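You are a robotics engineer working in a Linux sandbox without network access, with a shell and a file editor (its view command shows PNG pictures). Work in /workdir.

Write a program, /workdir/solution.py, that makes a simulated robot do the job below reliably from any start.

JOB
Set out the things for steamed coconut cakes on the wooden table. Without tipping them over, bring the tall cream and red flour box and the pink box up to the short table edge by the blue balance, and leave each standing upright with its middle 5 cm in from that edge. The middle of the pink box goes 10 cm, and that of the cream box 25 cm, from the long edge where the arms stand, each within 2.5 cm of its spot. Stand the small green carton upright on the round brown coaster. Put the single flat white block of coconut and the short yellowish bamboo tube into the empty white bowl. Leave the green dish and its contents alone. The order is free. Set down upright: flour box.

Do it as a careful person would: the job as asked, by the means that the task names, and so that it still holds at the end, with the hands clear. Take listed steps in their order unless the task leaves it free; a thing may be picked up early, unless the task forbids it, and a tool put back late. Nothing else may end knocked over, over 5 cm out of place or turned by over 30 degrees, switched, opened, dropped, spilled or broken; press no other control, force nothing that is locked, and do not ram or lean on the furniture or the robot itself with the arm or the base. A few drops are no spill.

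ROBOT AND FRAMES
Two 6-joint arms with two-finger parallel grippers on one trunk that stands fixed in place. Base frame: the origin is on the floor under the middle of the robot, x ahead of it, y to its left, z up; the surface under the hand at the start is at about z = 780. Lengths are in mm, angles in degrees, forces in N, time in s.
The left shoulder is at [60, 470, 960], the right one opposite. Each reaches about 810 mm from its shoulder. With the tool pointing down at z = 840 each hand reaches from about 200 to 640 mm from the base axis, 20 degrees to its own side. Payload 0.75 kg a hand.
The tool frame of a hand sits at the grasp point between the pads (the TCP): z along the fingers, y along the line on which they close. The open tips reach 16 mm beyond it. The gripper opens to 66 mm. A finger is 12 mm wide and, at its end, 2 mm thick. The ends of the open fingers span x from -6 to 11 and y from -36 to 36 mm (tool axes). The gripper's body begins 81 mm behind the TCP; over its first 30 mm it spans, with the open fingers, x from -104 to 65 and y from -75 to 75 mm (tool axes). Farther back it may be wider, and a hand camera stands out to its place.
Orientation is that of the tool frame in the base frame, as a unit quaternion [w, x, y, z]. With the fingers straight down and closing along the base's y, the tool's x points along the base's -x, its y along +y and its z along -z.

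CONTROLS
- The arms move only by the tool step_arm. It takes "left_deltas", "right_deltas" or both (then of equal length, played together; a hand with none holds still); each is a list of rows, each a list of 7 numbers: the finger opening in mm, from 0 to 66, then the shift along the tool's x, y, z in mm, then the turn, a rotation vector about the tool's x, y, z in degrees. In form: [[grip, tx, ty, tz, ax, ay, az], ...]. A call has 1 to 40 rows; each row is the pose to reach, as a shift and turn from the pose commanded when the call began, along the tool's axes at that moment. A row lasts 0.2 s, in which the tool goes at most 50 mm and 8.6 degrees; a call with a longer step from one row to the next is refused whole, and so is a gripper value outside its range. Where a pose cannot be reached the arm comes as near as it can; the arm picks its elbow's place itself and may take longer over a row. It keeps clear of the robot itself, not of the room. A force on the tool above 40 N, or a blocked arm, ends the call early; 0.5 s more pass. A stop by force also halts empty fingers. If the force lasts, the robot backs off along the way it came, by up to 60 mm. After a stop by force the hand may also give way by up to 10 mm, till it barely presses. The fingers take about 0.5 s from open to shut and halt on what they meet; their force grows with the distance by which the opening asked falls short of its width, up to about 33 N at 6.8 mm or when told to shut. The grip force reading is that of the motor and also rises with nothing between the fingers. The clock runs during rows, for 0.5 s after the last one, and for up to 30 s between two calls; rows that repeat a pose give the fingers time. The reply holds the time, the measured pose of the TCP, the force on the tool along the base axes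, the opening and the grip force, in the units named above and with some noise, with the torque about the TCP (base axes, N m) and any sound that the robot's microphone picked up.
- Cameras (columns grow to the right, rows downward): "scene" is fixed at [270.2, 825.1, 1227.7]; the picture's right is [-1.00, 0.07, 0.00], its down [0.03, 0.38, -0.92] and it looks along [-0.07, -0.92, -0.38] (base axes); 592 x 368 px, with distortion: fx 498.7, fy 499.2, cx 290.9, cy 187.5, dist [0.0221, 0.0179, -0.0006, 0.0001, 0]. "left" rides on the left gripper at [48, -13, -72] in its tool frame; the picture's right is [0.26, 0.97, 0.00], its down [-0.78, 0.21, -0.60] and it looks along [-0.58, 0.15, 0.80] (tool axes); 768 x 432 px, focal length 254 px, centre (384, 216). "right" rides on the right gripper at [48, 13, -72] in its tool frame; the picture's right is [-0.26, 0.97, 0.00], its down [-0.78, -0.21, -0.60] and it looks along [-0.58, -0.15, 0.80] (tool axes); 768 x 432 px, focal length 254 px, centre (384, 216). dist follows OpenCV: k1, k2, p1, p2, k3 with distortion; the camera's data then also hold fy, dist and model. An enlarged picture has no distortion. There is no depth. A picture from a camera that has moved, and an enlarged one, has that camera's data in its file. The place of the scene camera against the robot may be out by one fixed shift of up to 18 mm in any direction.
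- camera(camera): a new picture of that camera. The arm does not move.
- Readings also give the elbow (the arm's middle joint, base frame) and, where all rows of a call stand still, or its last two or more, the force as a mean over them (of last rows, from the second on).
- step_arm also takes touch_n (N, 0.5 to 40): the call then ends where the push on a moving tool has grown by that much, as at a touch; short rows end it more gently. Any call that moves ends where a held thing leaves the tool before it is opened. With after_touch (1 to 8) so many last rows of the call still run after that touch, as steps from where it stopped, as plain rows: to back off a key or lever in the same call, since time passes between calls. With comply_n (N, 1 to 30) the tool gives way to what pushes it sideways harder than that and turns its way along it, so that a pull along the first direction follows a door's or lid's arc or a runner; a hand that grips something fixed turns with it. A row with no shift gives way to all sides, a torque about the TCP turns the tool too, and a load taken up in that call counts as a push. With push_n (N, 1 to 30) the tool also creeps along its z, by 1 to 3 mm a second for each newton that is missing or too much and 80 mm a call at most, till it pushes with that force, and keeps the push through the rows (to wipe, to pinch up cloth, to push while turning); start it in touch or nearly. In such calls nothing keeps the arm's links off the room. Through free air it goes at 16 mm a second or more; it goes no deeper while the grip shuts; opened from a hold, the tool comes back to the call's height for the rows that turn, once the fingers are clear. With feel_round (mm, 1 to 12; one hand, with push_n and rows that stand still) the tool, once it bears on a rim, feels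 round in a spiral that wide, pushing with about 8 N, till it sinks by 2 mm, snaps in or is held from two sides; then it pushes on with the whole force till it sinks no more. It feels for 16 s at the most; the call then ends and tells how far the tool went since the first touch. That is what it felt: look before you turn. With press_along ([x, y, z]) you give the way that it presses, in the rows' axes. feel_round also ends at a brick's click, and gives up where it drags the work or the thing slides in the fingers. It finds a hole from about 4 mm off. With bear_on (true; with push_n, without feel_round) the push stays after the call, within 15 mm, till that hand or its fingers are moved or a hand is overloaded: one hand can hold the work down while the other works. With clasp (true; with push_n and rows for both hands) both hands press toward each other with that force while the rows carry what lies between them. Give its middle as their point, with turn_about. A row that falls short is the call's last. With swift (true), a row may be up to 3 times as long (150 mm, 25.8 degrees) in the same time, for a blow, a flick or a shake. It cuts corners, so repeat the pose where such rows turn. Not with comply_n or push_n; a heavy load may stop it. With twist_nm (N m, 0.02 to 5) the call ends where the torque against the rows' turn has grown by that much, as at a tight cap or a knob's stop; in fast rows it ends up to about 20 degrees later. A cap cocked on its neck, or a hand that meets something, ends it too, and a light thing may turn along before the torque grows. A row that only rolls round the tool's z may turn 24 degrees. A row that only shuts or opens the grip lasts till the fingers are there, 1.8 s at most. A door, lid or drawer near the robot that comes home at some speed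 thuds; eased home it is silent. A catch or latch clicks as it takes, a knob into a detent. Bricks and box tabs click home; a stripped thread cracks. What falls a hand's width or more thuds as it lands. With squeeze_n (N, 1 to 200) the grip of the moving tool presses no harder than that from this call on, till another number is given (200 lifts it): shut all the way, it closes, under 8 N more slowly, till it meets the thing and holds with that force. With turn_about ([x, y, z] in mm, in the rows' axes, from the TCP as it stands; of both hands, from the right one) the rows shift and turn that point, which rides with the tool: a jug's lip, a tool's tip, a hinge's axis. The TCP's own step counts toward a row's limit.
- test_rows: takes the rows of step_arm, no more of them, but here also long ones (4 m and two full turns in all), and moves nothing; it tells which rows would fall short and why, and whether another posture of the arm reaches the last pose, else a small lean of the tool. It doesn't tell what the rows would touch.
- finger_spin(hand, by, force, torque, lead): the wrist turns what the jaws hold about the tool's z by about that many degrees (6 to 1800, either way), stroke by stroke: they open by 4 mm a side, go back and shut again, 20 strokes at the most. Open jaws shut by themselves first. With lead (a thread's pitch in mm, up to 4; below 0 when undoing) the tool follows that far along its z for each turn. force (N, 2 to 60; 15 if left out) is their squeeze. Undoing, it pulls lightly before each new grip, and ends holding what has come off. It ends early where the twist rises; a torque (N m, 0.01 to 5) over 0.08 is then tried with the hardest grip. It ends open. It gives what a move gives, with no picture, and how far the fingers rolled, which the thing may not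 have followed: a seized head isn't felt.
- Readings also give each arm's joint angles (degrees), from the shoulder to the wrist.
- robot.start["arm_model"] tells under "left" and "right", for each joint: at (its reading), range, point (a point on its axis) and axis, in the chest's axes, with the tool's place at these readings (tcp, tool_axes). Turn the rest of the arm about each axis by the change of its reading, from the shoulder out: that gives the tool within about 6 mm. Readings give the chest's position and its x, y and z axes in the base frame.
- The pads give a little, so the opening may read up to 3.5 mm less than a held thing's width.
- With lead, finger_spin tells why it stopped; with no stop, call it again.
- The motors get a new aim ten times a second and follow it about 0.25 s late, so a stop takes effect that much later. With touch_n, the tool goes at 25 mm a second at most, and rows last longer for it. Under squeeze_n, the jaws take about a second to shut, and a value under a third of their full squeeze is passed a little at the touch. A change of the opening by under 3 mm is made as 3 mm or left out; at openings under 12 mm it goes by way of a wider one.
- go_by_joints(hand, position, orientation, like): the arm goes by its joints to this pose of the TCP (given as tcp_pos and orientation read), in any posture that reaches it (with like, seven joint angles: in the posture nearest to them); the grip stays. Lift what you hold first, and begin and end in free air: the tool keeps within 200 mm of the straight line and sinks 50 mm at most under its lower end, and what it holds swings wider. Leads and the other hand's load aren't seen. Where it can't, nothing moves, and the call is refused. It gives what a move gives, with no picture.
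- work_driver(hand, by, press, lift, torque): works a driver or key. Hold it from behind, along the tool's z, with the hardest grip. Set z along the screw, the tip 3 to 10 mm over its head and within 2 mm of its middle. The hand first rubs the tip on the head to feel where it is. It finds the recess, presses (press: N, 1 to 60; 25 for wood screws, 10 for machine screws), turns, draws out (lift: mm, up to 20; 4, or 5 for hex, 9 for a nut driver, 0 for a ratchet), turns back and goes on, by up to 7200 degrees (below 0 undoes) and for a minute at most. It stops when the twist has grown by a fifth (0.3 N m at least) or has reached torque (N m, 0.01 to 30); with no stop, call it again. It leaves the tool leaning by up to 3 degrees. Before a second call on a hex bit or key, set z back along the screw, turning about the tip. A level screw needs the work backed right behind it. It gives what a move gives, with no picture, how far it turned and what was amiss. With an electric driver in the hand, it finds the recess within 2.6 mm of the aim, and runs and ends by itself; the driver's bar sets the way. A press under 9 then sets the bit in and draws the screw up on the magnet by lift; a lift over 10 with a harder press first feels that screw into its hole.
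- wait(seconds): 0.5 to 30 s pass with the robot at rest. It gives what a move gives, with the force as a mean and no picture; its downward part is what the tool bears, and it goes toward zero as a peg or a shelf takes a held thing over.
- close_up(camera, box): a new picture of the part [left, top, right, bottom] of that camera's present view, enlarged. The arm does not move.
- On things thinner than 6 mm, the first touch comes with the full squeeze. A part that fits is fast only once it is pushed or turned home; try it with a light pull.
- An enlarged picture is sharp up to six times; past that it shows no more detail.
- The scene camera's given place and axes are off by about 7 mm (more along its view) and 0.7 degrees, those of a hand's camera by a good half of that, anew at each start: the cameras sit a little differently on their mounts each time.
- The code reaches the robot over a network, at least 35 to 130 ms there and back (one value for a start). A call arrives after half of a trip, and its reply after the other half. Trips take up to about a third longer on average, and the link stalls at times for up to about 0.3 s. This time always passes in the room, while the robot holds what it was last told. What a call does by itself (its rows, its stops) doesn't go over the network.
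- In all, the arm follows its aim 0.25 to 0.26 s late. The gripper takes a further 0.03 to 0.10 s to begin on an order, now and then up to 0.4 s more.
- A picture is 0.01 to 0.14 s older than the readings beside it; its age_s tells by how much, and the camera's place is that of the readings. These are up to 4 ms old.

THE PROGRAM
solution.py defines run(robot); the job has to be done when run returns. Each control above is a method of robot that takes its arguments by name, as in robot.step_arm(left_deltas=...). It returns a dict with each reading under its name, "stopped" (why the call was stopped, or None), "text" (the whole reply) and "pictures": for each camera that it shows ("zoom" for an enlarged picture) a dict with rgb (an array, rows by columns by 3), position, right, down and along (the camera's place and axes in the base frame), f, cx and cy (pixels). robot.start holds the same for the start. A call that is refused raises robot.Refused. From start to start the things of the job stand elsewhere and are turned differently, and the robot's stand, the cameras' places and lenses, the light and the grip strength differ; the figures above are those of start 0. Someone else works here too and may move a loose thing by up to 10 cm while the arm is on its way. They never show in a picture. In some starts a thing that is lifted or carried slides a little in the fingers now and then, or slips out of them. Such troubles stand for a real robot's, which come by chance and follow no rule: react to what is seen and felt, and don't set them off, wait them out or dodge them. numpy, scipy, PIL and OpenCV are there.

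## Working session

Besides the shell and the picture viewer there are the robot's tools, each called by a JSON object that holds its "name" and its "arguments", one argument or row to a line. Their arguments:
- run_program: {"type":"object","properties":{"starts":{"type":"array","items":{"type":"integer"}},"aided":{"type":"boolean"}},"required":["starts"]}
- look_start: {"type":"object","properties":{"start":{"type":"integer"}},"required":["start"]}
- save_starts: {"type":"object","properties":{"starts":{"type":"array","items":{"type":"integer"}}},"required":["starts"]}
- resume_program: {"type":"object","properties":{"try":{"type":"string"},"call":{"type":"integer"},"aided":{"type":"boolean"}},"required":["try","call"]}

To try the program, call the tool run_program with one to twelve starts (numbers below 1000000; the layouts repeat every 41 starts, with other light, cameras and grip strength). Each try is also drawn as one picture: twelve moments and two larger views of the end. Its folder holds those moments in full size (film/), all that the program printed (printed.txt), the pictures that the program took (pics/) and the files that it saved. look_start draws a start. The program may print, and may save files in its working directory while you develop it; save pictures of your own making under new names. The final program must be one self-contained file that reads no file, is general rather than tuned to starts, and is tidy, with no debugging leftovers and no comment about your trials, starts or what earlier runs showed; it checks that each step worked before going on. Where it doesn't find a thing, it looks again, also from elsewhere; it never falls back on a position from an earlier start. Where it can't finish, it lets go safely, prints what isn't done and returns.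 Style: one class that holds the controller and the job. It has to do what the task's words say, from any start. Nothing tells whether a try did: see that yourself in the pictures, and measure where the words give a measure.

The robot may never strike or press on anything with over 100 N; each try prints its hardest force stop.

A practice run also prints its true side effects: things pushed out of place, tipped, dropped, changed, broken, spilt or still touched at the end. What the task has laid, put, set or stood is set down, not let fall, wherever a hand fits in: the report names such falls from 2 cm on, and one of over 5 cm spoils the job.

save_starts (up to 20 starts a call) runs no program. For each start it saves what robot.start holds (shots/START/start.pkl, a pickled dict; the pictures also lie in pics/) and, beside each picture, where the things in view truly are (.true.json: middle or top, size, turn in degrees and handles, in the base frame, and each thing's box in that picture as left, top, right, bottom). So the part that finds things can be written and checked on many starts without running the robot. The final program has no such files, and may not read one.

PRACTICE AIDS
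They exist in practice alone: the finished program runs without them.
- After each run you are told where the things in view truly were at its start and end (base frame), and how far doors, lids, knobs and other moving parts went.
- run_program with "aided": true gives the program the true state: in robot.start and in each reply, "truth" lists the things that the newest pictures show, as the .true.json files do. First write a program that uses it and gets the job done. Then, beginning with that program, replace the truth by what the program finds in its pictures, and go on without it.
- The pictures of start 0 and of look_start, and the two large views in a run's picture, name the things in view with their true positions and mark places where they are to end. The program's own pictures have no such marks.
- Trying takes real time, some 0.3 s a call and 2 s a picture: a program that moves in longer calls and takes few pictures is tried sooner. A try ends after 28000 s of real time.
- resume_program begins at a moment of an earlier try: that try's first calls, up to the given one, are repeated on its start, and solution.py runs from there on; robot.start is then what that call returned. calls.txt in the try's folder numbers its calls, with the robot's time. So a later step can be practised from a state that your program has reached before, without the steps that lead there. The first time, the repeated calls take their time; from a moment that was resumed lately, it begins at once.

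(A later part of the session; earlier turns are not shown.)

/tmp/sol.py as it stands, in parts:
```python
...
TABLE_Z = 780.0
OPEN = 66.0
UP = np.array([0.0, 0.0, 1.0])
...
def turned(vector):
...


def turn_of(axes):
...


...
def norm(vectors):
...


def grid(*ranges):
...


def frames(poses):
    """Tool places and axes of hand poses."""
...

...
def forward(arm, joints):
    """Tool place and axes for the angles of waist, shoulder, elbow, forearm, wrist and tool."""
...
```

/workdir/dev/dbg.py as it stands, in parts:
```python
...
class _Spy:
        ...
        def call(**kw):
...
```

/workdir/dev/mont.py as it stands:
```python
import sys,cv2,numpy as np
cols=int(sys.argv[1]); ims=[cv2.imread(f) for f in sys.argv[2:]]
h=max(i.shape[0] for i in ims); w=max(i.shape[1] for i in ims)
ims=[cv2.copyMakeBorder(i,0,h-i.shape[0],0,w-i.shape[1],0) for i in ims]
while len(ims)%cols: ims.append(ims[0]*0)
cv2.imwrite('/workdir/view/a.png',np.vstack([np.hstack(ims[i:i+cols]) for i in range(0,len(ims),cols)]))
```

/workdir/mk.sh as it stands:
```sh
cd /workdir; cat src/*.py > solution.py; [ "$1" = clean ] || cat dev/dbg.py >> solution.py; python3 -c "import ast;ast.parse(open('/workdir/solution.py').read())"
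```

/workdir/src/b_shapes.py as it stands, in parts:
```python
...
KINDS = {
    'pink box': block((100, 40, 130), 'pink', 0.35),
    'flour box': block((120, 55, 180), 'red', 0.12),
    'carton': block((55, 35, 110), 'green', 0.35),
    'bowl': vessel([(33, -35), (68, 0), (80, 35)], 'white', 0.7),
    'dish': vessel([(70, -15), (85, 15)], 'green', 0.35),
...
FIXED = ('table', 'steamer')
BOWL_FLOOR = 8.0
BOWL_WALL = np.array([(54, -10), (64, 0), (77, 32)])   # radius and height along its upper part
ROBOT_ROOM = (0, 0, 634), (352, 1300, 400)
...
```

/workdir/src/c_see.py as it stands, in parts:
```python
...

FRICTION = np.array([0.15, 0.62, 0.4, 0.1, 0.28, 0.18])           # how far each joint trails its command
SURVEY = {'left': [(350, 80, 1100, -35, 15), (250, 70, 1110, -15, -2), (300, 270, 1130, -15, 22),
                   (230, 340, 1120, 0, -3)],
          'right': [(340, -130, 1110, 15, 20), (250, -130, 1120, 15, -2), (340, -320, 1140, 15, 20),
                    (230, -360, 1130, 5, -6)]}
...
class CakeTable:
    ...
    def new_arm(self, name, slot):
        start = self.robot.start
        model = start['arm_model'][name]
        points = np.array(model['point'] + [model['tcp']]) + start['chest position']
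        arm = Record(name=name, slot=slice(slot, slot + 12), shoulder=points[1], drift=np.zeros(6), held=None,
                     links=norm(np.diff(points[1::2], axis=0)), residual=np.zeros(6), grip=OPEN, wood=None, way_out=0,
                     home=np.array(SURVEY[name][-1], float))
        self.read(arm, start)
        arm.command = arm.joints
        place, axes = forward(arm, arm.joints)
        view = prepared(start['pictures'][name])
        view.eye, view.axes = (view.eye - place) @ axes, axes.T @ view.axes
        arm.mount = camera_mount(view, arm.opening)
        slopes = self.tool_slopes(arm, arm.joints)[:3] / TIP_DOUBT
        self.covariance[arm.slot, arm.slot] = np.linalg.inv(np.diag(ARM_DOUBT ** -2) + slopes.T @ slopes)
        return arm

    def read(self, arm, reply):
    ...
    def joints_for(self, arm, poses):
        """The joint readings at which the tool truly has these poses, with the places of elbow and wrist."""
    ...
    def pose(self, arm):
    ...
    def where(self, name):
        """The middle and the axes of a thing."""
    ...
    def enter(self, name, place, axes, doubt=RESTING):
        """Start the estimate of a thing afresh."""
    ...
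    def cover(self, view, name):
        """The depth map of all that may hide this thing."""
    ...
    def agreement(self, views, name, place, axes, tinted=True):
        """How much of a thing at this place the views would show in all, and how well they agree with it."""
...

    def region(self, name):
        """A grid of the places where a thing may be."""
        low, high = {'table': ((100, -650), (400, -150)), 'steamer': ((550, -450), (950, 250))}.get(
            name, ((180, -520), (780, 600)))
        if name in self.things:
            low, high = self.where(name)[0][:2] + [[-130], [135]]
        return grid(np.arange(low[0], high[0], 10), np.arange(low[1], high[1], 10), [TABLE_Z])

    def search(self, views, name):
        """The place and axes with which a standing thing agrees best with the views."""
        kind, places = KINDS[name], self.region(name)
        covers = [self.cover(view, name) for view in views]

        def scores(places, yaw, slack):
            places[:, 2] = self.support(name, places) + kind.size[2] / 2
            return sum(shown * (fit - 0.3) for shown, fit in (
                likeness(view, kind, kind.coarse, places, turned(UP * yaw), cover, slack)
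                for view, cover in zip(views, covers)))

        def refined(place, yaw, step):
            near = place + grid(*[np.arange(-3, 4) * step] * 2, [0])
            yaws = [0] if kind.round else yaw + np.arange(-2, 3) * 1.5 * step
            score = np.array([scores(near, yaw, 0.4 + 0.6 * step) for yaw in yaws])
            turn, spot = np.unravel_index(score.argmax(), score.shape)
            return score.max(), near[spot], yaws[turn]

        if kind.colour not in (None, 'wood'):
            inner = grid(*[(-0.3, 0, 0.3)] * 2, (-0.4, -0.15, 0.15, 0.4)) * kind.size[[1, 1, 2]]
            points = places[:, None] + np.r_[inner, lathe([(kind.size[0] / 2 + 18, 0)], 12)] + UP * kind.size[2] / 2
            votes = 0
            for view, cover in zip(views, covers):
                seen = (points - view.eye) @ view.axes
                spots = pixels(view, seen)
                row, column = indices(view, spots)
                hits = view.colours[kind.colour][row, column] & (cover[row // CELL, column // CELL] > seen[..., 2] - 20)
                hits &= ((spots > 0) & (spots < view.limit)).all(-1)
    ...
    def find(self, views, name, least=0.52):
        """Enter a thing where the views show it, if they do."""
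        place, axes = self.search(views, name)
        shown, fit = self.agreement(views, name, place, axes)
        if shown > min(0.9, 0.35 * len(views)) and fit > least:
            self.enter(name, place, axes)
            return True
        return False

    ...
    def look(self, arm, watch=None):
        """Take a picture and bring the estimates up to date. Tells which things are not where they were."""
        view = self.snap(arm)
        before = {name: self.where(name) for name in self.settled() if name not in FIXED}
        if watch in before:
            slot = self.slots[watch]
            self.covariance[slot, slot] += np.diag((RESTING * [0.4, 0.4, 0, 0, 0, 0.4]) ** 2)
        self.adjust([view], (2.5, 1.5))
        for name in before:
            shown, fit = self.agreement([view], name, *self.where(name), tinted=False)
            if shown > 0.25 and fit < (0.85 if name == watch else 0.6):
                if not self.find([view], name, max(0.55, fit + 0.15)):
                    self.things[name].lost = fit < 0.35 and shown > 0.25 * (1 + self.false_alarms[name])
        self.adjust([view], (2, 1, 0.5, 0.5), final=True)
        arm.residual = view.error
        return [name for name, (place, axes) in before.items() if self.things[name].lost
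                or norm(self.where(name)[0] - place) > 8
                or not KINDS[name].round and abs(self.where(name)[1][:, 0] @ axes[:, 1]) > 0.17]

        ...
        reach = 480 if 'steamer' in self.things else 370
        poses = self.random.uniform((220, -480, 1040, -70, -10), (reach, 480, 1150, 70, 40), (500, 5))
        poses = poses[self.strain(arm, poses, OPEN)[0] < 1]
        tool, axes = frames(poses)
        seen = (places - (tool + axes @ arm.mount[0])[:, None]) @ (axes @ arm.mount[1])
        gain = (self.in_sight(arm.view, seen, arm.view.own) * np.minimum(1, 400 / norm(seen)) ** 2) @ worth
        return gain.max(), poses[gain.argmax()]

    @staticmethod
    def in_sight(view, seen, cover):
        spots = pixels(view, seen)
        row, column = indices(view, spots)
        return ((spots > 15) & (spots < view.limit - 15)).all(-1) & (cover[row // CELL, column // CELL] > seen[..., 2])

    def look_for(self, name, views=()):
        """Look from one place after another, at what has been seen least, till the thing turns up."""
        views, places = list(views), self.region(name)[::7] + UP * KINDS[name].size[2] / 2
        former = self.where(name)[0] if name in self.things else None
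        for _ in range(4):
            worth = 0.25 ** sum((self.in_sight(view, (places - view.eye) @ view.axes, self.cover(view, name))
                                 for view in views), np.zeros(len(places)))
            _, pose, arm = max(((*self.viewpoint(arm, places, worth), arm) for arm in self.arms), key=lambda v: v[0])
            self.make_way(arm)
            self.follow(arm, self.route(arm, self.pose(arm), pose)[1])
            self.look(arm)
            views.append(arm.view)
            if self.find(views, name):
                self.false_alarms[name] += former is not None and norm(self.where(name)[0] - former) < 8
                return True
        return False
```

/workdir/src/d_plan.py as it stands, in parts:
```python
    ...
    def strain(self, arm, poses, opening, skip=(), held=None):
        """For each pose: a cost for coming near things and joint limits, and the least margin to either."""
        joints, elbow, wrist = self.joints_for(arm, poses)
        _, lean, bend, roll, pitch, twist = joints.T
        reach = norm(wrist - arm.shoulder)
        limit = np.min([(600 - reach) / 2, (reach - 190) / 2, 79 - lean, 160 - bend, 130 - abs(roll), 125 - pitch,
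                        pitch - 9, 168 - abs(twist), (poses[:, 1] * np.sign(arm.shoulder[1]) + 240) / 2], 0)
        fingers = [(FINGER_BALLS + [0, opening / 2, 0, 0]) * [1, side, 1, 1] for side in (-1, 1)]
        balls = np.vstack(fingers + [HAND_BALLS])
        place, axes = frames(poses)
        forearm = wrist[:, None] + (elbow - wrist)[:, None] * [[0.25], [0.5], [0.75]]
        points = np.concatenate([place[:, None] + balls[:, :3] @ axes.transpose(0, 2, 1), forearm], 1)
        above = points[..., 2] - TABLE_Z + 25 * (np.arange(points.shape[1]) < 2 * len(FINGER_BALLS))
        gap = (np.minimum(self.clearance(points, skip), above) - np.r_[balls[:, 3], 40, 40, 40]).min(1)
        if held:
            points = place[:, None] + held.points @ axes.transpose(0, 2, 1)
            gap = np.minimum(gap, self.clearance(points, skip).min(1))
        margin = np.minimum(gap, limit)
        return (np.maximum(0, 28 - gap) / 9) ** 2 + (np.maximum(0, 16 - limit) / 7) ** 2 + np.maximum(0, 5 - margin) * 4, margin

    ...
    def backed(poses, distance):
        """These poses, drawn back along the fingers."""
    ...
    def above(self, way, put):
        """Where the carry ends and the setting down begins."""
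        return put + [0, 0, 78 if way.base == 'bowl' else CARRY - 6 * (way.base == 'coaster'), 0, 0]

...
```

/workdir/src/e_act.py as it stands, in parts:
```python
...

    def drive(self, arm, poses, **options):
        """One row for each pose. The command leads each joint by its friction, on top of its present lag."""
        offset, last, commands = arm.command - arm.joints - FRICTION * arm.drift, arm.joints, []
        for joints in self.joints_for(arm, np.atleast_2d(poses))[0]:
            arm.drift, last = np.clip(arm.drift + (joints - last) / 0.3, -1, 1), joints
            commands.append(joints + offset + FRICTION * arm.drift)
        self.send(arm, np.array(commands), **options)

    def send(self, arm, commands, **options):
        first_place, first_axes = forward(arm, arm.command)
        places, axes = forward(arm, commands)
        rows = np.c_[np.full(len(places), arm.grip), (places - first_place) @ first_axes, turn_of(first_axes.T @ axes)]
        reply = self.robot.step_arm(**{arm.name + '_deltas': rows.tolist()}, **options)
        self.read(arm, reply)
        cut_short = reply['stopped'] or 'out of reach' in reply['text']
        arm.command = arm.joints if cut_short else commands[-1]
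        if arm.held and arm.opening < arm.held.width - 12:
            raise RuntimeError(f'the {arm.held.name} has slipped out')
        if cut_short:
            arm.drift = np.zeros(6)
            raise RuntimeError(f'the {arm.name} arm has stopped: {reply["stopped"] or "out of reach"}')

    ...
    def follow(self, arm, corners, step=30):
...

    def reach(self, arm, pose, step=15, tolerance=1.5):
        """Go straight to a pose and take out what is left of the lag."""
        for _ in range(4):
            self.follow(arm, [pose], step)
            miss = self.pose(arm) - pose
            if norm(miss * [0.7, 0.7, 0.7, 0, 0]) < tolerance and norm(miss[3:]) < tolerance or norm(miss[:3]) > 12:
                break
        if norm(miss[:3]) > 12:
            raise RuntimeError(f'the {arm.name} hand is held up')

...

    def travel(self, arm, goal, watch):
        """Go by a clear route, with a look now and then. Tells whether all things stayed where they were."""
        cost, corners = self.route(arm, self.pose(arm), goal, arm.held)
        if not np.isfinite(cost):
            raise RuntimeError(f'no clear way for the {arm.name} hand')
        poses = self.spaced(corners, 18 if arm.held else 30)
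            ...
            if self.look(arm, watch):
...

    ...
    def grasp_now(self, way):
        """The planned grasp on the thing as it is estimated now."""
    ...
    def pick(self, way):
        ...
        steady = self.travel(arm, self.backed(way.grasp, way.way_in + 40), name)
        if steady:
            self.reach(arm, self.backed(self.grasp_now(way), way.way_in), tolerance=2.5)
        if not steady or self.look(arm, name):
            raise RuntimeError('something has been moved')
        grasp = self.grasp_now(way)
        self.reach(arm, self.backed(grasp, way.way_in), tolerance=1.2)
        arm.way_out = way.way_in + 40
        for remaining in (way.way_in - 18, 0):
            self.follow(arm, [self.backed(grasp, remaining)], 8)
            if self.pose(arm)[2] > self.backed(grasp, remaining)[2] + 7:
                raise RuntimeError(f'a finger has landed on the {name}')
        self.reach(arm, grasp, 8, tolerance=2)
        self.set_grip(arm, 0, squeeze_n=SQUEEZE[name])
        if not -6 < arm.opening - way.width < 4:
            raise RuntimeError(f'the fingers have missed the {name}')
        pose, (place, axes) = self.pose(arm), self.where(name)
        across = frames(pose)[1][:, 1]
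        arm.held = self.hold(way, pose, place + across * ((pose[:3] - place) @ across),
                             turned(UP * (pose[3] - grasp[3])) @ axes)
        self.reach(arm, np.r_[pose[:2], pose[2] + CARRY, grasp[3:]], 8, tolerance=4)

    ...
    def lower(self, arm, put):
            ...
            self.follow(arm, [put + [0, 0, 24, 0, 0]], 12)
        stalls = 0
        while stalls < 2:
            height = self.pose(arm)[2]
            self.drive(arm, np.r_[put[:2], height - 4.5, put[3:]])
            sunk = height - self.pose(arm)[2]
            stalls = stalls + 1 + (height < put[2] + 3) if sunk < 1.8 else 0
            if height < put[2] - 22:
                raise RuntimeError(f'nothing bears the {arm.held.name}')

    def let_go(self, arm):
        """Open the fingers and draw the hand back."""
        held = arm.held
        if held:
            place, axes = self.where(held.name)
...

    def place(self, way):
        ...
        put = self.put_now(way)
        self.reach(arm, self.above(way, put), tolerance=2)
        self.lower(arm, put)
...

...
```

```bash
cd /workdir; head -34 runs/008_start3/log.txt | cut -c1-190 | grep -v 'look r' ; python3 dev/mont.py 2 runs/008_start3/o093.jpg runs/008_start3/o096.jpg runs/008_start3/o099.jpg runs/008_start3/o105.jpg
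```

```text
[26 32]   map pink box [ 381.3 -324.1  845.1] err[1.3 3.9 0.1]/-0 [4.04, 0.97]
[26 32]   map flour box [ 539.6 -159.3  870. ] err[2.6 4.7 0. ]/0 [4.51, 0.86]
[26 32]   map carton [634.3 -81.5 834.9] err[ 3.3  5.5 -0.1]/-0 [4.38, 0.81]
[26 32]   map bowl [467.4  76.2 815.2] err[ 2.4  6.2 -0.8] [5.56, 0.94]
[26 32]   map dish [659.4 207.  795. ]  [4.25, 0.88]
[26 32]   map tray [420.8 417.1 795. ] err[ 0.8  5.1 -1. ] [3.32, 0.95]
[26 32]   map steamer [ 785.3 -114.6  779.9]  [4.06, 0.82]
[26 32]   map table [ 246.6 -344.3  779.9]  [2.88, 0.85]
[26 32]   map tube [282.1 136.6 815.1] err[1.1 6.6 0.1] [3.08, 0.86]
[26 32]   map coconut [284.7 230.8 787.9] err[ 0.7  5.8 -0.1]/0 [2.74, 0.85]
[26 32]   map coaster [ 326.5 -120.5  782.9] err[ 0.5  5.5 -0.1] [4.15, 0.89]
[26 32] PICK pink box right [ 381.3 -324.1  882.2   -0.2    0. ] -> [ 346.6 -294.3  882.2    0.     0. ] table w40.0 c1
[39 58]   grip 0 -> 38.9 25.1 [ 381.3 -323.4  880.9    0.    -0.1]
[52 69]   lowered [ 0.1  0.4 -0.5  0.6  0.2] [2.0, -0.9, 15.4]
[53 71]   grip 56.0 -> 55.9 0.0 [ 346.5 -294.4  880.7    0.6    0.1]
[55 74]   grip 66.0 -> 65.9 0.1 [ 346.4 -292.6  968.6    0.3   -0.3]
[57 76] PICK flour box right [ 537.5 -159.3  931.9    0.    15. ] -> [ 494.6 -294.7  931.9    0.    15. ] table w55.0 c5
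[70 89]   grip 0 -> 50.2 29.8 [ 538.6 -158.4  930.7    0.    15. ]
[85 102]   lowered [ 1.3 -0.3 -1.   0.   0.8] [8.8, 4.9, 15.6]
[86 104]   grip 66.0 -> 65.9 0.0 [ 496.2 -294.3  930.2    0.1   15.8]
[88 107]   grip 66.0 -> 65.9 0.1 [ 469.4 -295.3 1012.9   -0.2   14.6]
[90 108] PICK carton right [627.8 -80.9 862.1  -6.1  50. ] -> [ 321.  -123.2  868.2   23.9   50. ] coaster w35.0 c8
[96 117] PRINT Planning anew: something has been moved.
[96 117] PICK flour box right [ 545.8 -332.5  932.   -74.    -5. ] -> [ 497.4 -294.7  932.    -0.    -5. ] table w55.0 c10
```

View /workdir/view/a.png

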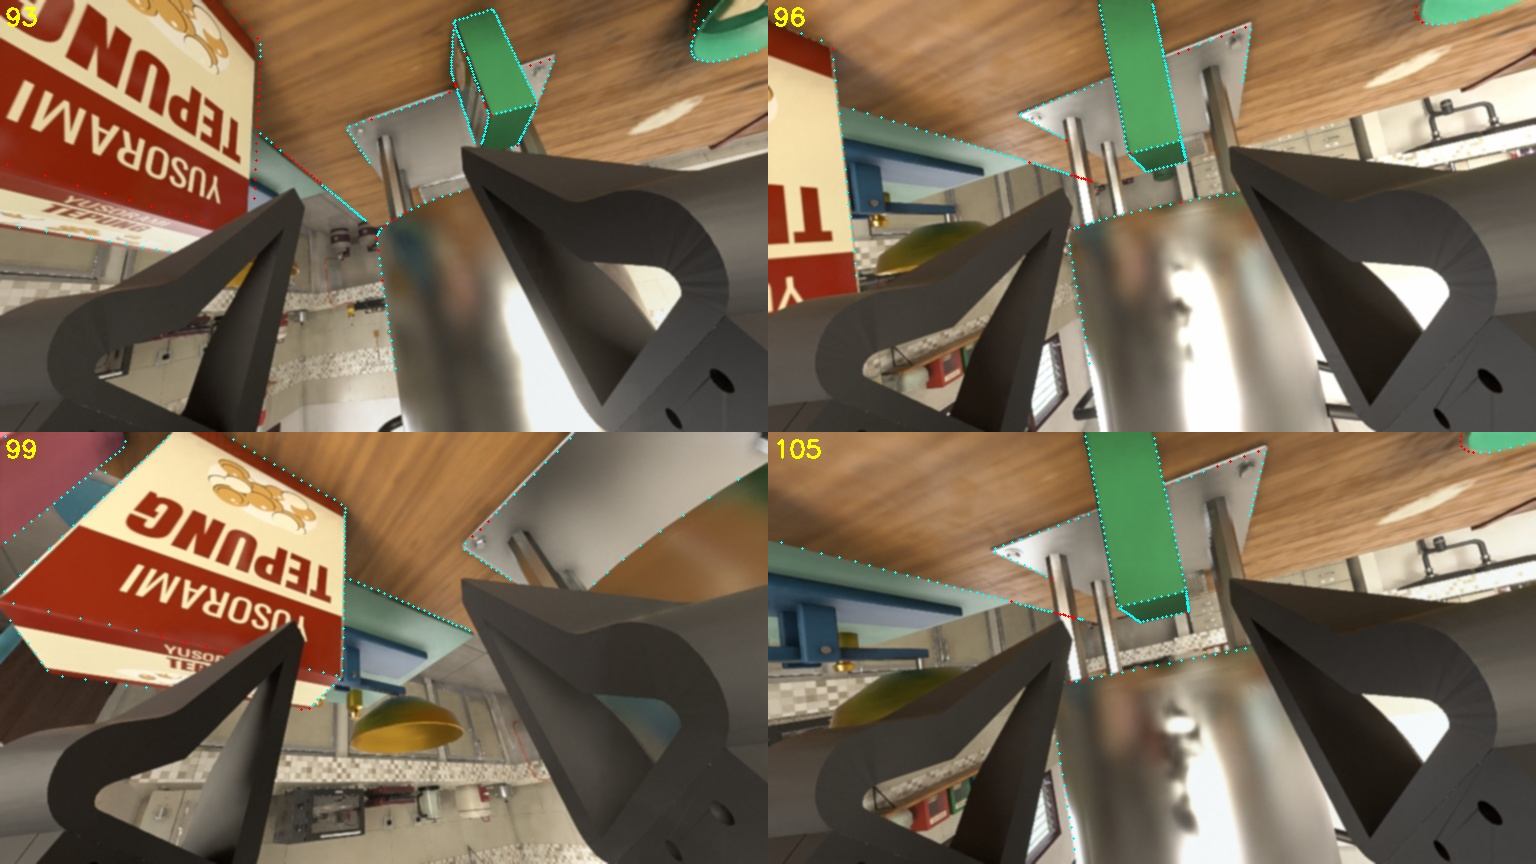

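```bash
cd /workdir; python3 - <<'E'
def edit(p,*pairs):
    s=open(p).read()
    for a,b in pairs:
        if isinstance(a,tuple):
            i=s.index(a[0]); j=s.index(a[1],i); s=s[:i]+b+s[j:]
        else:
            assert s.count(a)==1,(p,a,s.count(a)); s=s.replace(a,b)
    open(p,'w').write(s)
open('dev/ed.py','w').write('''def edit(p,*pairs):
    p='/workdir/'+p; s=open(p).read()
    for a,b in pairs:
        if isinstance(a,tuple):
            i=s.index(a[0]); j=s.index(a[1],i) if a[1] else len(s); s=s[:i]+b+s[j:]
        else:
            assert s.count(a)==1,(p,a,s.count(a)); s=s.replace(a,b)
    open(p,'w').write(s)
''')
edit('src/b_shapes.py',("BOWL_FLOOR = 8.0\n","BOWL_FLOOR = 15.0                                      # how high a flat thing lies in it\n"))
edit('src/c_see.py',
("FRICTION = np.array([0.15, 0.62, 0.4, 0.1, 0.28, 0.18])           # how far each joint trails its command\n",
 "FRICTION = np.array([0.15, 0.25, 0.38, 0.1, 0.22, 0.1])           # how far each joint trails its command\nSHOULDER_FRICTION, SHOULDER_SAG = 0.0019, 0.0035                  # and the shoulder, for each mm of reach\n"),
(("    def region(self, name):","        def scores("),'''    def region(self, name):
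        """A grid of the places where a thing may be."""
        low, high = {'table': ((100, -650), (400, -150)), 'steamer': ((550, -450), (950, 250))}.get(
            name, ((180, -520), (780, 600)))
        if name in self.things:
            low, high = self.where(name)[0][:2] + [[-130], [135]]
        return grid(np.arange(low[0], high[0], 10), np.arange(low[1], high[1], 10), [TABLE_Z])

    def search(self, views, name, nearby=False):
        """The place and axes with which a standing thing agrees best with the views."""
        kind, places = KINDS[name], self.region(name)
        covers = [self.cover(view, name) for view in views]

'''),
("        if kind.colour not in (None, 'wood'):\n","""        if nearby:
            place, axes = self.where(name)
            _, place, yaw = refined(*refined(place, np.degrees(np.arctan2(axes[1, 0], axes[0, 0])), 1.5)[1:], 0.6)
            return place, turned(UP * yaw)
        if kind.colour not in (None, 'wood'):
"""),
("        if shown > min(0.9, 0.35 * len(views)) and fit > least:","        if shown > min(0.9, 0.2 + 0.25 * len(views)) and fit > least:"),
("""                if not self.find([view], name, max(0.55, fit + 0.15)):
                    self.things[name].lost = fit < 0.35 and shown > 0.25 * (1 + self.false_alarms[name])
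""","""                place, axes = self.search([view], name, nearby=True)
                better = self.agreement([view], name, place, axes, tinted=False)[1]
                if better > max(0.6, fit + 0.12):
                    self.enter(name, place, axes)
                if better < 0.75 and not self.find([view], name, max(0.55, better + 0.15)):
                    self.things[name].lost = better < 0.45 and shown > 0.25 * (1 + self.false_alarms[name])
"""))
edit('src/d_plan.py',("78 if way.base","72 if way.base"))
edit('src/e_act.py',
(("    def drive(","        reply = self.robot"),'''    @staticmethod
    def lag(arm, joints):
        """How far the command has to lead each joint, going by the way in which that has last moved."""
        place, axes = forward(arm, joints)
        reach = norm((place - axes[:, 2] * arm.links[2] / 2 - arm.shoulder)[:2])
        return FRICTION * arm.drift + np.eye(6)[1] * reach * (SHOULDER_FRICTION * arm.drift[1] - SHOULDER_SAG)

    def drive(self, arm, poses):
        """A row for each pose. What the lag of the joints leaves unexplained is taken out in the next call."""
        last, commands = arm.joints, []
        for joints in self.joints_for(arm, np.atleast_2d(poses))[0]:
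            arm.drift, last = np.clip(arm.drift + (joints - last) / 0.15, -1, 1), joints
            commands.append(joints + self.lag(arm, joints) + arm.bias)
        self.send(arm, commands)
        arm.bias += 0.8 * (last - arm.joints)

    def send(self, arm, commands, **options):
        """Move through these commands to the joints, with more rows where a step would be too long."""
        commands = np.array([arm.command, *commands])
        places, axes = forward(arm, commands)
        lengths = np.maximum(norm(np.diff(places, axis=0)) / 46, norm(turn_of(axes[1:] @ axes[:-1].mT)) / 8)
        places, axes = forward(arm, np.vstack([commands[:1]] + [np.linspace(one, two, int(length) + 2)[1:]
                                                                for one, two, length in zip(commands, commands[1:], lengths)]))
        rows = np.c_[np.full(len(places), arm.grip), (places - places[0]) @ axes[0], turn_of(axes[0].T @ axes)][1:]
'''.replace('.mT','.transpose(0, 2, 1)')),
("""        if cut_short:
            arm.drift = np.zeros(6)
""","""        if cut_short:
"""),
(("    def reach(","    def travel("),'''    def reach(self, arm, pose, step=15, tolerance=2.5):
        """Go straight to a pose and take out what is left of the lag."""
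        for _ in range(3):
            self.follow(arm, [pose], step)
            miss = norm(self.pose(arm)[:3] - pose[:3])
            if miss < tolerance or miss > 22:
                break
        if miss > 10:
            raise RuntimeError(f'the {arm.name} hand is held up')

    def set_grip(self, arm, opening, **options):
        arm.grip = opening
        self.send(arm, [arm.command] * 2, **options)

'''),
(("        if steady:\n            self.reach","        self.set_grip(arm, 0,"),'''        if steady:
            self.reach(arm, self.backed(self.grasp_now(way), way.way_in + 4), tolerance=5)
        if not steady or self.look(arm, name):
            raise RuntimeError('something has been moved')
        grasp = self.grasp_now(way)
        _, across, along = frames(grasp)[1].T
        for remaining in np.linspace(4, -2, 4) + way.way_in:
            miss = self.pose(arm) - grasp
            if abs(miss[:3] @ across) + abs(miss[3]) / 3 < min(2.5, (OPEN - way.width) / 5 + 0.5):
                break
            self.drive(arm, self.backed(grasp, remaining))
        arm.way_out = way.way_in + 40
        for remaining in (way.way_in - 18, 0):
            self.follow(arm, [self.backed(grasp, remaining)], 8)
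            if (grasp - self.pose(arm))[:3] @ along > remaining + 7:
                raise RuntimeError(f'a finger has landed on the {name}')
        if self.pose(arm)[2] > grasp[2] + 2:
            self.drive(arm, grasp)
'''),
("-6 < arm.opening","-9 < arm.opening"),
("""        across = frames(pose)[1][:, 1]
""",""),
("8, tolerance=4)","8, tolerance=5)"),
(("        stalls = 0\n","    def let_go"),'''        stalls = 0
        while stalls < 2:
            height = self.pose(arm)[2]
            if not stalls:
                unpressed = arm.command, arm.bias.copy()
            self.drive(arm, np.r_[put[:2], height - 5, put[3:]])
            stalls = stalls + 1 + (height < put[2] + 3) if height - self.pose(arm)[2] < 1.8 else 0
            if height < put[2] - 22:
                raise RuntimeError(f'nothing bears the {arm.held.name}')
        command, arm.bias = unpressed
        self.send(arm, [command])

'''),
("self.above(way, put), tolerance=2)","self.above(way, put), tolerance=4)"))
edit('src/c_see.py',("home=np.array(SURVEY[name][-1], float))","home=np.array(SURVEY[name][-1], float))"),("        arm.command = arm.joints\n","        arm.command, arm.bias = arm.joints, -self.lag(arm, arm.joints)\n"))
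E
sh mk.sh
```

```text
(no output)
```

{"name": "run_program", "arguments": {
  "starts": [3,4,1,2,5,6],
  "aided": true
}}

```text
start 3: the program ran to its end; ended at 238 s after 195 calls; force stops 0; side effects: none; picture: runs/009_start3/film.png
truly, at the start (base frame, mm): jelly powder box middle [380.0, -328.0, 845.0], turned 0.0 degrees; rice flour box middle [537.0, -164.0, 870.0], turned 0.0 degrees; coconut milk carton middle [631.0, -87.0, 835.0], turned 174.0 degrees; coaster middle [326.0, -126.0, 783.0], turned 85.0 degrees; coconut piece middle [284.0, 225.0, 788.0], turned 61.0 degrees; egg bowl middle [465.0, 70.0, 816.0], turned 90.0 degrees; bamboo tube middle [281.0, 130.0, 815.0], turned 14.0 degrees; balance weight plate middle [560.0, -500.0, 861.0], turned to 0.0 degrees (shut 0.0, open 12.0); balance beam middle [670.0, -500.0, 832.0], turned to -0.0 degrees (shut 0.0, open 7.0); market balance middle [670.0, -500.0, 802.0], turned 0.0 degrees; dumpling middle [440.0, 352.0, 799.0], turned 0.0 degrees; dumpling middle [373.0, 378.0, 801.0], turned -13.0 degrees; balance goods pan middle [780.0, -500.0, 885.0], turned to 0.0 degrees (shut 0.0, open 12.0); tempeh slice middle [660.0, 166.0, 791.0], turned 0.0 degrees; tempeh slice middle [660.0, 202.0, 791.0], turned 0.0 degrees; tempeh dish middle [660.0, 202.0, 795.0], turned 0.0 degrees
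truly, at the end (base frame, mm): jelly powder box middle [345.0, -299.0, 845.0], turned 0.0 degrees; wooden table top [675.0, 400.0, 780.0], turned 0.0 degrees; rice flour box middle [495.0, -298.0, 870.0], turned 0.0 degrees; coconut milk carton middle [322.0, -127.0, 841.0], turned -156.0 degrees; coaster middle [326.0, -126.0, 783.0], turned 84.0 degrees; coconut piece middle [469.0, 70.0, 803.0], turned 106.0 degrees; egg bowl middle [470.0, 71.0, 816.0], turned 89.0 degrees; bamboo tube middle [471.0, 70.0, 846.0], turned 15.0 degrees; dumpling middle [373.0, 378.0, 801.0], turned -13.0 degrees; dumpling middle [374.0, 446.0, 801.0], turned 85.0 degrees; dumpling middle [440.0, 352.0, 799.0], turned 0.0 degrees; dumpling tray middle [420.0, 412.0, 796.0], turned 0.0 degrees; dumpling middle [437.0, 462.0, 799.0], turned -28.0 degrees; dumpling middle [478.0, 412.0, 801.0], turned -22.0 degrees; balance weight plate middle [560.0, -500.0, 861.0], turned to 0.0 degrees (shut 0.0, open 12.0)
truly, parts that move: balance weight plate turns from 0 (shut) to 12 (open) degrees: 0 at the start, 0 to 0 on the way, 0 at the end; balance beam turns from 0 (shut) to 7 (open) degrees: -0 at the start, -0 to -0 on the way, -0 at the end; balance goods pan turns from 0 (shut) to 12 (open) degrees: 0 at the start, 0 to 0 on the way, 0 at the end

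start 4: the program ran to its end; ended at 232 s after 195 calls; force stops 0; side effects: none; picture: runs/009_start4/film.png
truly, at the start (base frame, mm): jelly powder box middle [323.0, -384.0, 845.0], turned 0.0 degrees; rice flour box middle [544.0, -419.0, 870.0], turned 0.0 degrees; coconut milk carton middle [517.0, -170.0, 835.0], turned -72.0 degrees; coaster middle [276.0, -218.0, 783.0], turned 28.0 degrees; coconut piece middle [250.0, 41.0, 788.0], turned -163.0 degrees; egg bowl middle [440.0, -43.0, 816.0], turned 0.0 degrees; bamboo tube middle [392.0, -159.0, 815.0], turned 158.0 degrees; balance weight plate middle [510.0, -600.0, 861.0], turned to 0.0 degrees (shut 0.0, open 12.0); dumpling middle [387.0, 337.0, 799.0], turned -28.0 degrees; dumpling middle [324.0, 321.0, 801.0], turned 85.0 degrees; bread slice middle [370.0, 630.0, 787.0]; dumpling middle [428.0, 287.0, 801.0], turned -22.0 degrees; dumpling tray middle [370.0, 287.0, 796.0], turned 0.0 degrees; dumpling middle [323.0, 253.0, 801.0], turned -13.0 degrees; dumpling middle [390.0, 227.0, 799.0], turned 0.0 degrees; coffee bean bowl middle [630.0, 580.0, 811.0], turned 0.0 degrees
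truly, at the end (base frame, mm): jelly powder box middle [300.0, -399.0, 845.0], turned 0.0 degrees; wooden table top [625.0, 300.0, 780.0], turned 0.0 degrees; rice flour box middle [449.0, -399.0, 870.0], turned -1.0 degrees; coconut milk carton middle [278.0, -216.0, 841.0], turned -102.0 degrees; coaster middle [277.0, -217.0, 783.0], turned 28.0 degrees; coconut piece middle [438.0, -45.0, 803.0], turned -162.0 degrees; egg bowl middle [440.0, -46.0, 816.0], turned 1.0 degrees; bamboo tube middle [443.0, -44.0, 846.0], turned 173.0 degrees; dumpling middle [324.0, 321.0, 801.0], turned 85.0 degrees; dumpling middle [323.0, 253.0, 801.0], turned -13.0 degrees; dumpling middle [387.0, 337.0, 799.0], turned -28.0 degrees; dumpling tray middle [370.0, 287.0, 796.0], turned 0.0 degrees; dumpling middle [390.0, 227.0, 799.0], turned 0.0 degrees; dumpling middle [428.0, 287.0, 801.0], turned -22.0 degrees
truly, parts that move: balance weight plate turns from 0 (shut) to 12 (open) degrees: 0 at the start, 0 to 0 on the way, 0 at the end; balance beam turns from 0 (shut) to 7 (open) degrees: -0 at the start, -0 to -0 on the way, -0 at the end; balance goods pan turns from 0 (shut) to 12 (open) degrees: 0 at the start, 0 to 0 on the way, 0 at the end

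start 1: the program ran to its end; ended at 231 s after 190 calls; force stops 0; side effects: none; picture: runs/009_start1/film.png
truly, at the start (base frame, mm): jelly powder box middle [279.0, -420.0, 845.0], turned 0.0 degrees; wooden table top [625.0, 300.0, 780.0], turned 0.0 degrees; rice flour box middle [472.0, -383.0, 870.0], turned 0.0 degrees; coconut milk carton middle [500.0, -269.0, 835.0], turned -165.0 degrees; coaster middle [354.0, -267.0, 783.0], turned -162.0 degrees; coconut piece middle [248.0, -23.0, 788.0], turned 159.0 degrees; egg bowl middle [391.0, -103.0, 816.0], turned 104.0 degrees; bamboo tube middle [251.0, -85.0, 815.0], turned -2.0 degrees; dumpling middle [387.0, 286.0, 799.0], turned -28.0 degrees; bread slice middle [370.0, 630.0, 787.0]; balance weight plate middle [510.0, -600.0, 861.0], turned to 0.0 degrees (shut 0.0, open 12.0); dumpling middle [324.0, 270.0, 801.0], turned 85.0 degrees; dumpling middle [428.0, 236.0, 801.0], turned -22.0 degrees; dumpling tray middle [370.0, 236.0, 796.0], turned 0.0 degrees; coffee bean bowl middle [630.0, 580.0, 811.0], turned 0.0 degrees; dumpling middle [323.0, 202.0, 801.0], turned -13.0 degrees
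truly, at the end (base frame, mm): jelly powder box middle [301.0, -398.0, 845.0], turned 0.0 degrees; wooden table top [625.0, 300.0, 780.0], turned 0.0 degrees; rice flour box middle [451.0, -397.0, 870.0], turned 0.0 degrees; coconut milk carton middle [355.0, -266.0, 841.0], turned -164.0 degrees; coaster middle [354.0, -267.0, 783.0], turned -162.0 degrees; coconut piece middle [477.0, -144.0, 803.0], turned 143.0 degrees; egg bowl middle [475.0, -145.0, 816.0], turned 107.0 degrees; bamboo tube middle [476.0, -144.0, 846.0], turned -1.0 degrees; dumpling middle [324.0, 270.0, 801.0], turned 85.0 degrees; dumpling middle [387.0, 286.0, 799.0], turned -28.0 degrees; dumpling middle [323.0, 202.0, 801.0], turned -13.0 degrees; dumpling tray middle [370.0, 236.0, 796.0], turned 0.0 degrees; dumpling middle [390.0, 176.0, 799.0], turned 0.0 degrees; dumpling middle [428.0, 236.0, 801.0], turned -22.0 degrees
truly, parts that move: balance weight plate turns from 0 (shut) to 12 (open) degrees: 0 at the start, 0 to 0 on the way, 0 at the end; balance beam turns from 0 (shut) to 7 (open) degrees: -0 at the start, -0 to -0 on the way, -0 at the end; balance goods pan turns from 0 (shut) to 12 (open) degrees: 0 at the start, 0 to 0 on the way, 0 at the end
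Planning anew: something has been moved.

start 2: the program ran to its end; ended at 261 s after 208 calls; force stops 0; side effects: none; picture: runs/009_start2/film.png
truly, at the start (base frame, mm): jelly powder box middle [318.0, -343.0, 845.0], turned 0.0 degrees; wooden table top [675.0, 350.0, 780.0], turned 0.0 degrees; rice flour box middle [554.0, -344.0, 870.0], turned 0.0 degrees; coconut milk carton middle [581.0, -251.0, 835.0], turned 3.0 degrees; coaster middle [346.0, -223.0, 783.0], turned -105.0 degrees; coconut piece middle [296.0, 107.0, 788.0], turned -143.0 degrees; egg bowl middle [465.0, -51.0, 816.0], turned -89.0 degrees; bamboo tube middle [283.0, -38.0, 815.0], turned -172.0 degrees; dumpling middle [373.0, 263.0, 801.0], turned -13.0 degrees; dumpling middle [440.0, 237.0, 799.0], turned 0.0 degrees; balance weight plate middle [560.0, -550.0, 861.0], turned to 0.0 degrees (shut 0.0, open 12.0); dumpling tray middle [420.0, 297.0, 796.0], turned 0.0 degrees; dumpling middle [374.0, 331.0, 801.0], turned 85.0 degrees; dumpling middle [478.0, 297.0, 801.0], turned -22.0 degrees; dumpling middle [437.0, 347.0, 799.0], turned -28.0 degrees; tempeh slice middle [660.0, 51.0, 791.0], turned 0.0 degrees
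truly, at the end (base frame, mm): jelly powder box middle [348.0, -349.0, 845.0], turned 0.0 degrees; wooden table top [675.0, 350.0, 780.0], turned 0.0 degrees; rice flour box middle [497.0, -350.0, 870.0], turned 0.0 degrees; coconut milk carton middle [348.0, -221.0, 841.0], turned -12.0 degrees; coaster middle [347.0, -222.0, 783.0], turned -105.0 degrees; coconut piece middle [517.0, -49.0, 803.0], turned -142.0 degrees; egg bowl middle [514.0, -53.0, 816.0], turned -88.0 degrees; bamboo tube middle [508.0, -61.0, 846.0], turned 175.0 degrees; dumpling middle [374.0, 331.0, 801.0], turned 85.0 degrees; dumpling middle [373.0, 263.0, 801.0], turned -13.0 degrees; dumpling middle [437.0, 347.0, 799.0], turned -28.0 degrees; dumpling tray middle [420.0, 297.0, 796.0], turned 0.0 degrees; dumpling middle [440.0, 237.0, 799.0], turned 0.0 degrees; dumpling middle [478.0, 297.0, 801.0], turned -22.0 degrees
truly, parts that move: balance weight plate turns from 0 (shut) to 12 (open) degrees: 0 at the start, 0 to 0 on the way, 0 at the end; balance beam turns from 0 (shut) to 7 (open) degrees: -0 at the start, -0 to -0 on the way, -0 at the end; balance goods pan turns from 0 (shut) to 12 (open) degrees: 0 at the start, 0 to 0 on the way, 0 at the end

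start 5: the program ran to its end; ended at 282 s after 211 calls; force stops 0; side effects: none; picture: runs/009_start5/film.png
truly, at the start (base frame, mm): jelly powder box middle [255.0, -273.0, 845.0], turned 0.0 degrees; rice flour box middle [416.0, -252.0, 870.0], turned 0.0 degrees; coconut milk carton middle [464.0, -176.0, 835.0], turned -86.0 degrees; coaster middle [287.0, -165.0, 783.0], turned 4.0 degrees; coconut piece middle [369.0, 133.0, 788.0], turned -26.0 degrees; egg bowl middle [430.0, -38.0, 816.0], turned 87.0 degrees; bamboo tube middle [288.0, 70.0, 815.0], turned -80.0 degrees; balance weight plate middle [510.0, -550.0, 861.0], turned to 0.0 degrees (shut 0.0, open 12.0); dumpling middle [390.0, 240.0, 799.0], turned 0.0 degrees; dumpling middle [323.0, 266.0, 801.0], turned -13.0 degrees; balance beam middle [620.0, -550.0, 832.0], turned to -0.0 degrees (shut 0.0, open 7.0); dumpling tray middle [370.0, 300.0, 796.0], turned 0.0 degrees; dumpling middle [428.0, 300.0, 801.0], turned -22.0 degrees; tempeh slice middle [610.0, 54.0, 791.0], turned 0.0 degrees; dumpling middle [324.0, 334.0, 801.0], turned 85.0 degrees; tempeh slice middle [610.0, 90.0, 791.0], turned 0.0 degrees
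truly, at the end (base frame, mm): jelly powder box middle [300.0, -348.0, 845.0], turned 0.0 degrees; rice flour box middle [450.0, -350.0, 870.0], turned 1.0 degrees; coconut milk carton middle [288.0, -164.0, 841.0], turned -102.0 degrees; coaster middle [287.0, -164.0, 783.0], turned 4.0 degrees; coconut piece middle [430.0, -37.0, 803.0], turned 22.0 degrees; egg bowl middle [430.0, -38.0, 816.0], turned 87.0 degrees; bamboo tube middle [432.0, -37.0, 846.0], turned -79.0 degrees; dumpling middle [324.0, 334.0, 801.0], turned 85.0 degrees; dumpling middle [323.0, 266.0, 801.0], turned -13.0 degrees; dumpling middle [387.0, 350.0, 799.0], turned -28.0 degrees; dumpling tray middle [370.0, 300.0, 796.0], turned 0.0 degrees; dumpling middle [390.0, 240.0, 799.0], turned 0.0 degrees; dumpling middle [428.0, 300.0, 801.0], turned -22.0 degrees; balance weight plate middle [510.0, -550.0, 861.0], turned to 0.0 degrees (shut 0.0, open 12.0)
truly, parts that move: balance weight plate turns from 0 (shut) to 12 (open) degrees: 0 at the start, 0 to 0 on the way, 0 at the end; balance beam turns from 0 (shut) to 7 (open) degrees: -0 at the start, -0 to -0 on the way, -0 at the end; balance goods pan turns from 0 (shut) to 12 (open) degrees: 0 at the start, 0 to 0 on the way, 0 at the end
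Planning anew: something has been moved.

start 6: the program ran to its end; ended at 244 s after 196 calls; force stops 0; side effects: carton broken; picture: runs/009_start6/film.png
truly, at the start (base frame, mm): jelly powder box middle [330.0, -147.0, 845.0], turned 0.0 degrees; rice flour box middle [490.0, -323.0, 870.0], turned 0.0 degrees; coconut milk carton middle [523.0, -246.0, 835.0], turned -53.0 degrees; coaster middle [476.0, -129.0, 783.0], turned 156.0 degrees; coconut piece middle [271.0, 204.0, 788.0], turned -158.0 degrees; egg bowl middle [425.0, 28.0, 816.0], turned -84.0 degrees; bamboo tube middle [231.0, 136.0, 815.0], turned -79.0 degrees; dumpling middle [390.0, 316.0, 799.0], turned 0.0 degrees; balance weight plate middle [510.0, -550.0, 861.0], turned to 0.0 degrees (shut 0.0, open 12.0); dumpling middle [323.0, 342.0, 801.0], turned -13.0 degrees; tempeh slice middle [610.0, 130.0, 791.0], turned 0.0 degrees
truly, at the end (base frame, mm): jelly powder box middle [303.0, -349.0, 845.0], turned 0.0 degrees; wooden table top [625.0, 350.0, 780.0], turned 0.0 degrees; rice flour box middle [450.0, -350.0, 870.0], turned 0.0 degrees; coconut milk carton middle [477.0, -128.0, 841.0], turned 7.0 degrees; coaster middle [477.0, -128.0, 783.0], turned 156.0 degrees; coconut piece middle [426.0, 26.0, 803.0], turned -142.0 degrees; egg bowl middle [425.0, 28.0, 816.0], turned -84.0 degrees; bamboo tube middle [426.0, 27.0, 846.0], turned -91.0 degrees; dumpling middle [323.0, 342.0, 801.0], turned -13.0 degrees; dumpling middle [324.0, 410.0, 801.0], turned 85.0 degrees; dumpling middle [390.0, 316.0, 799.0], turned 0.0 degrees; dumpling tray middle [370.0, 376.0, 796.0], turned 0.0 degrees; dumpling middle [387.0, 426.0, 799.0], turned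 -28.0 degrees; dumpling middle [428.0, 376.0, 801.0], turned -22.0 degrees; balance weight plate middle [510.0, -550.0, 861.0], turned to 0.0 degrees (shut 0.0, open 12.0)
truly, parts that move: balance weight plate turns from 0 (shut) to 12 (open) degrees: 0 at the start, 0 to 0 on the way, 0 at the end; balance beam turns from 0 (shut) to 7 (open) degrees: -0 at the start, -0 to -0 on the way, -0 at the end; balance goods pan turns from 0 (shut) to 12 (open) degrees: 0 at the start, 0 to 0 on the way, 0 at the end
```

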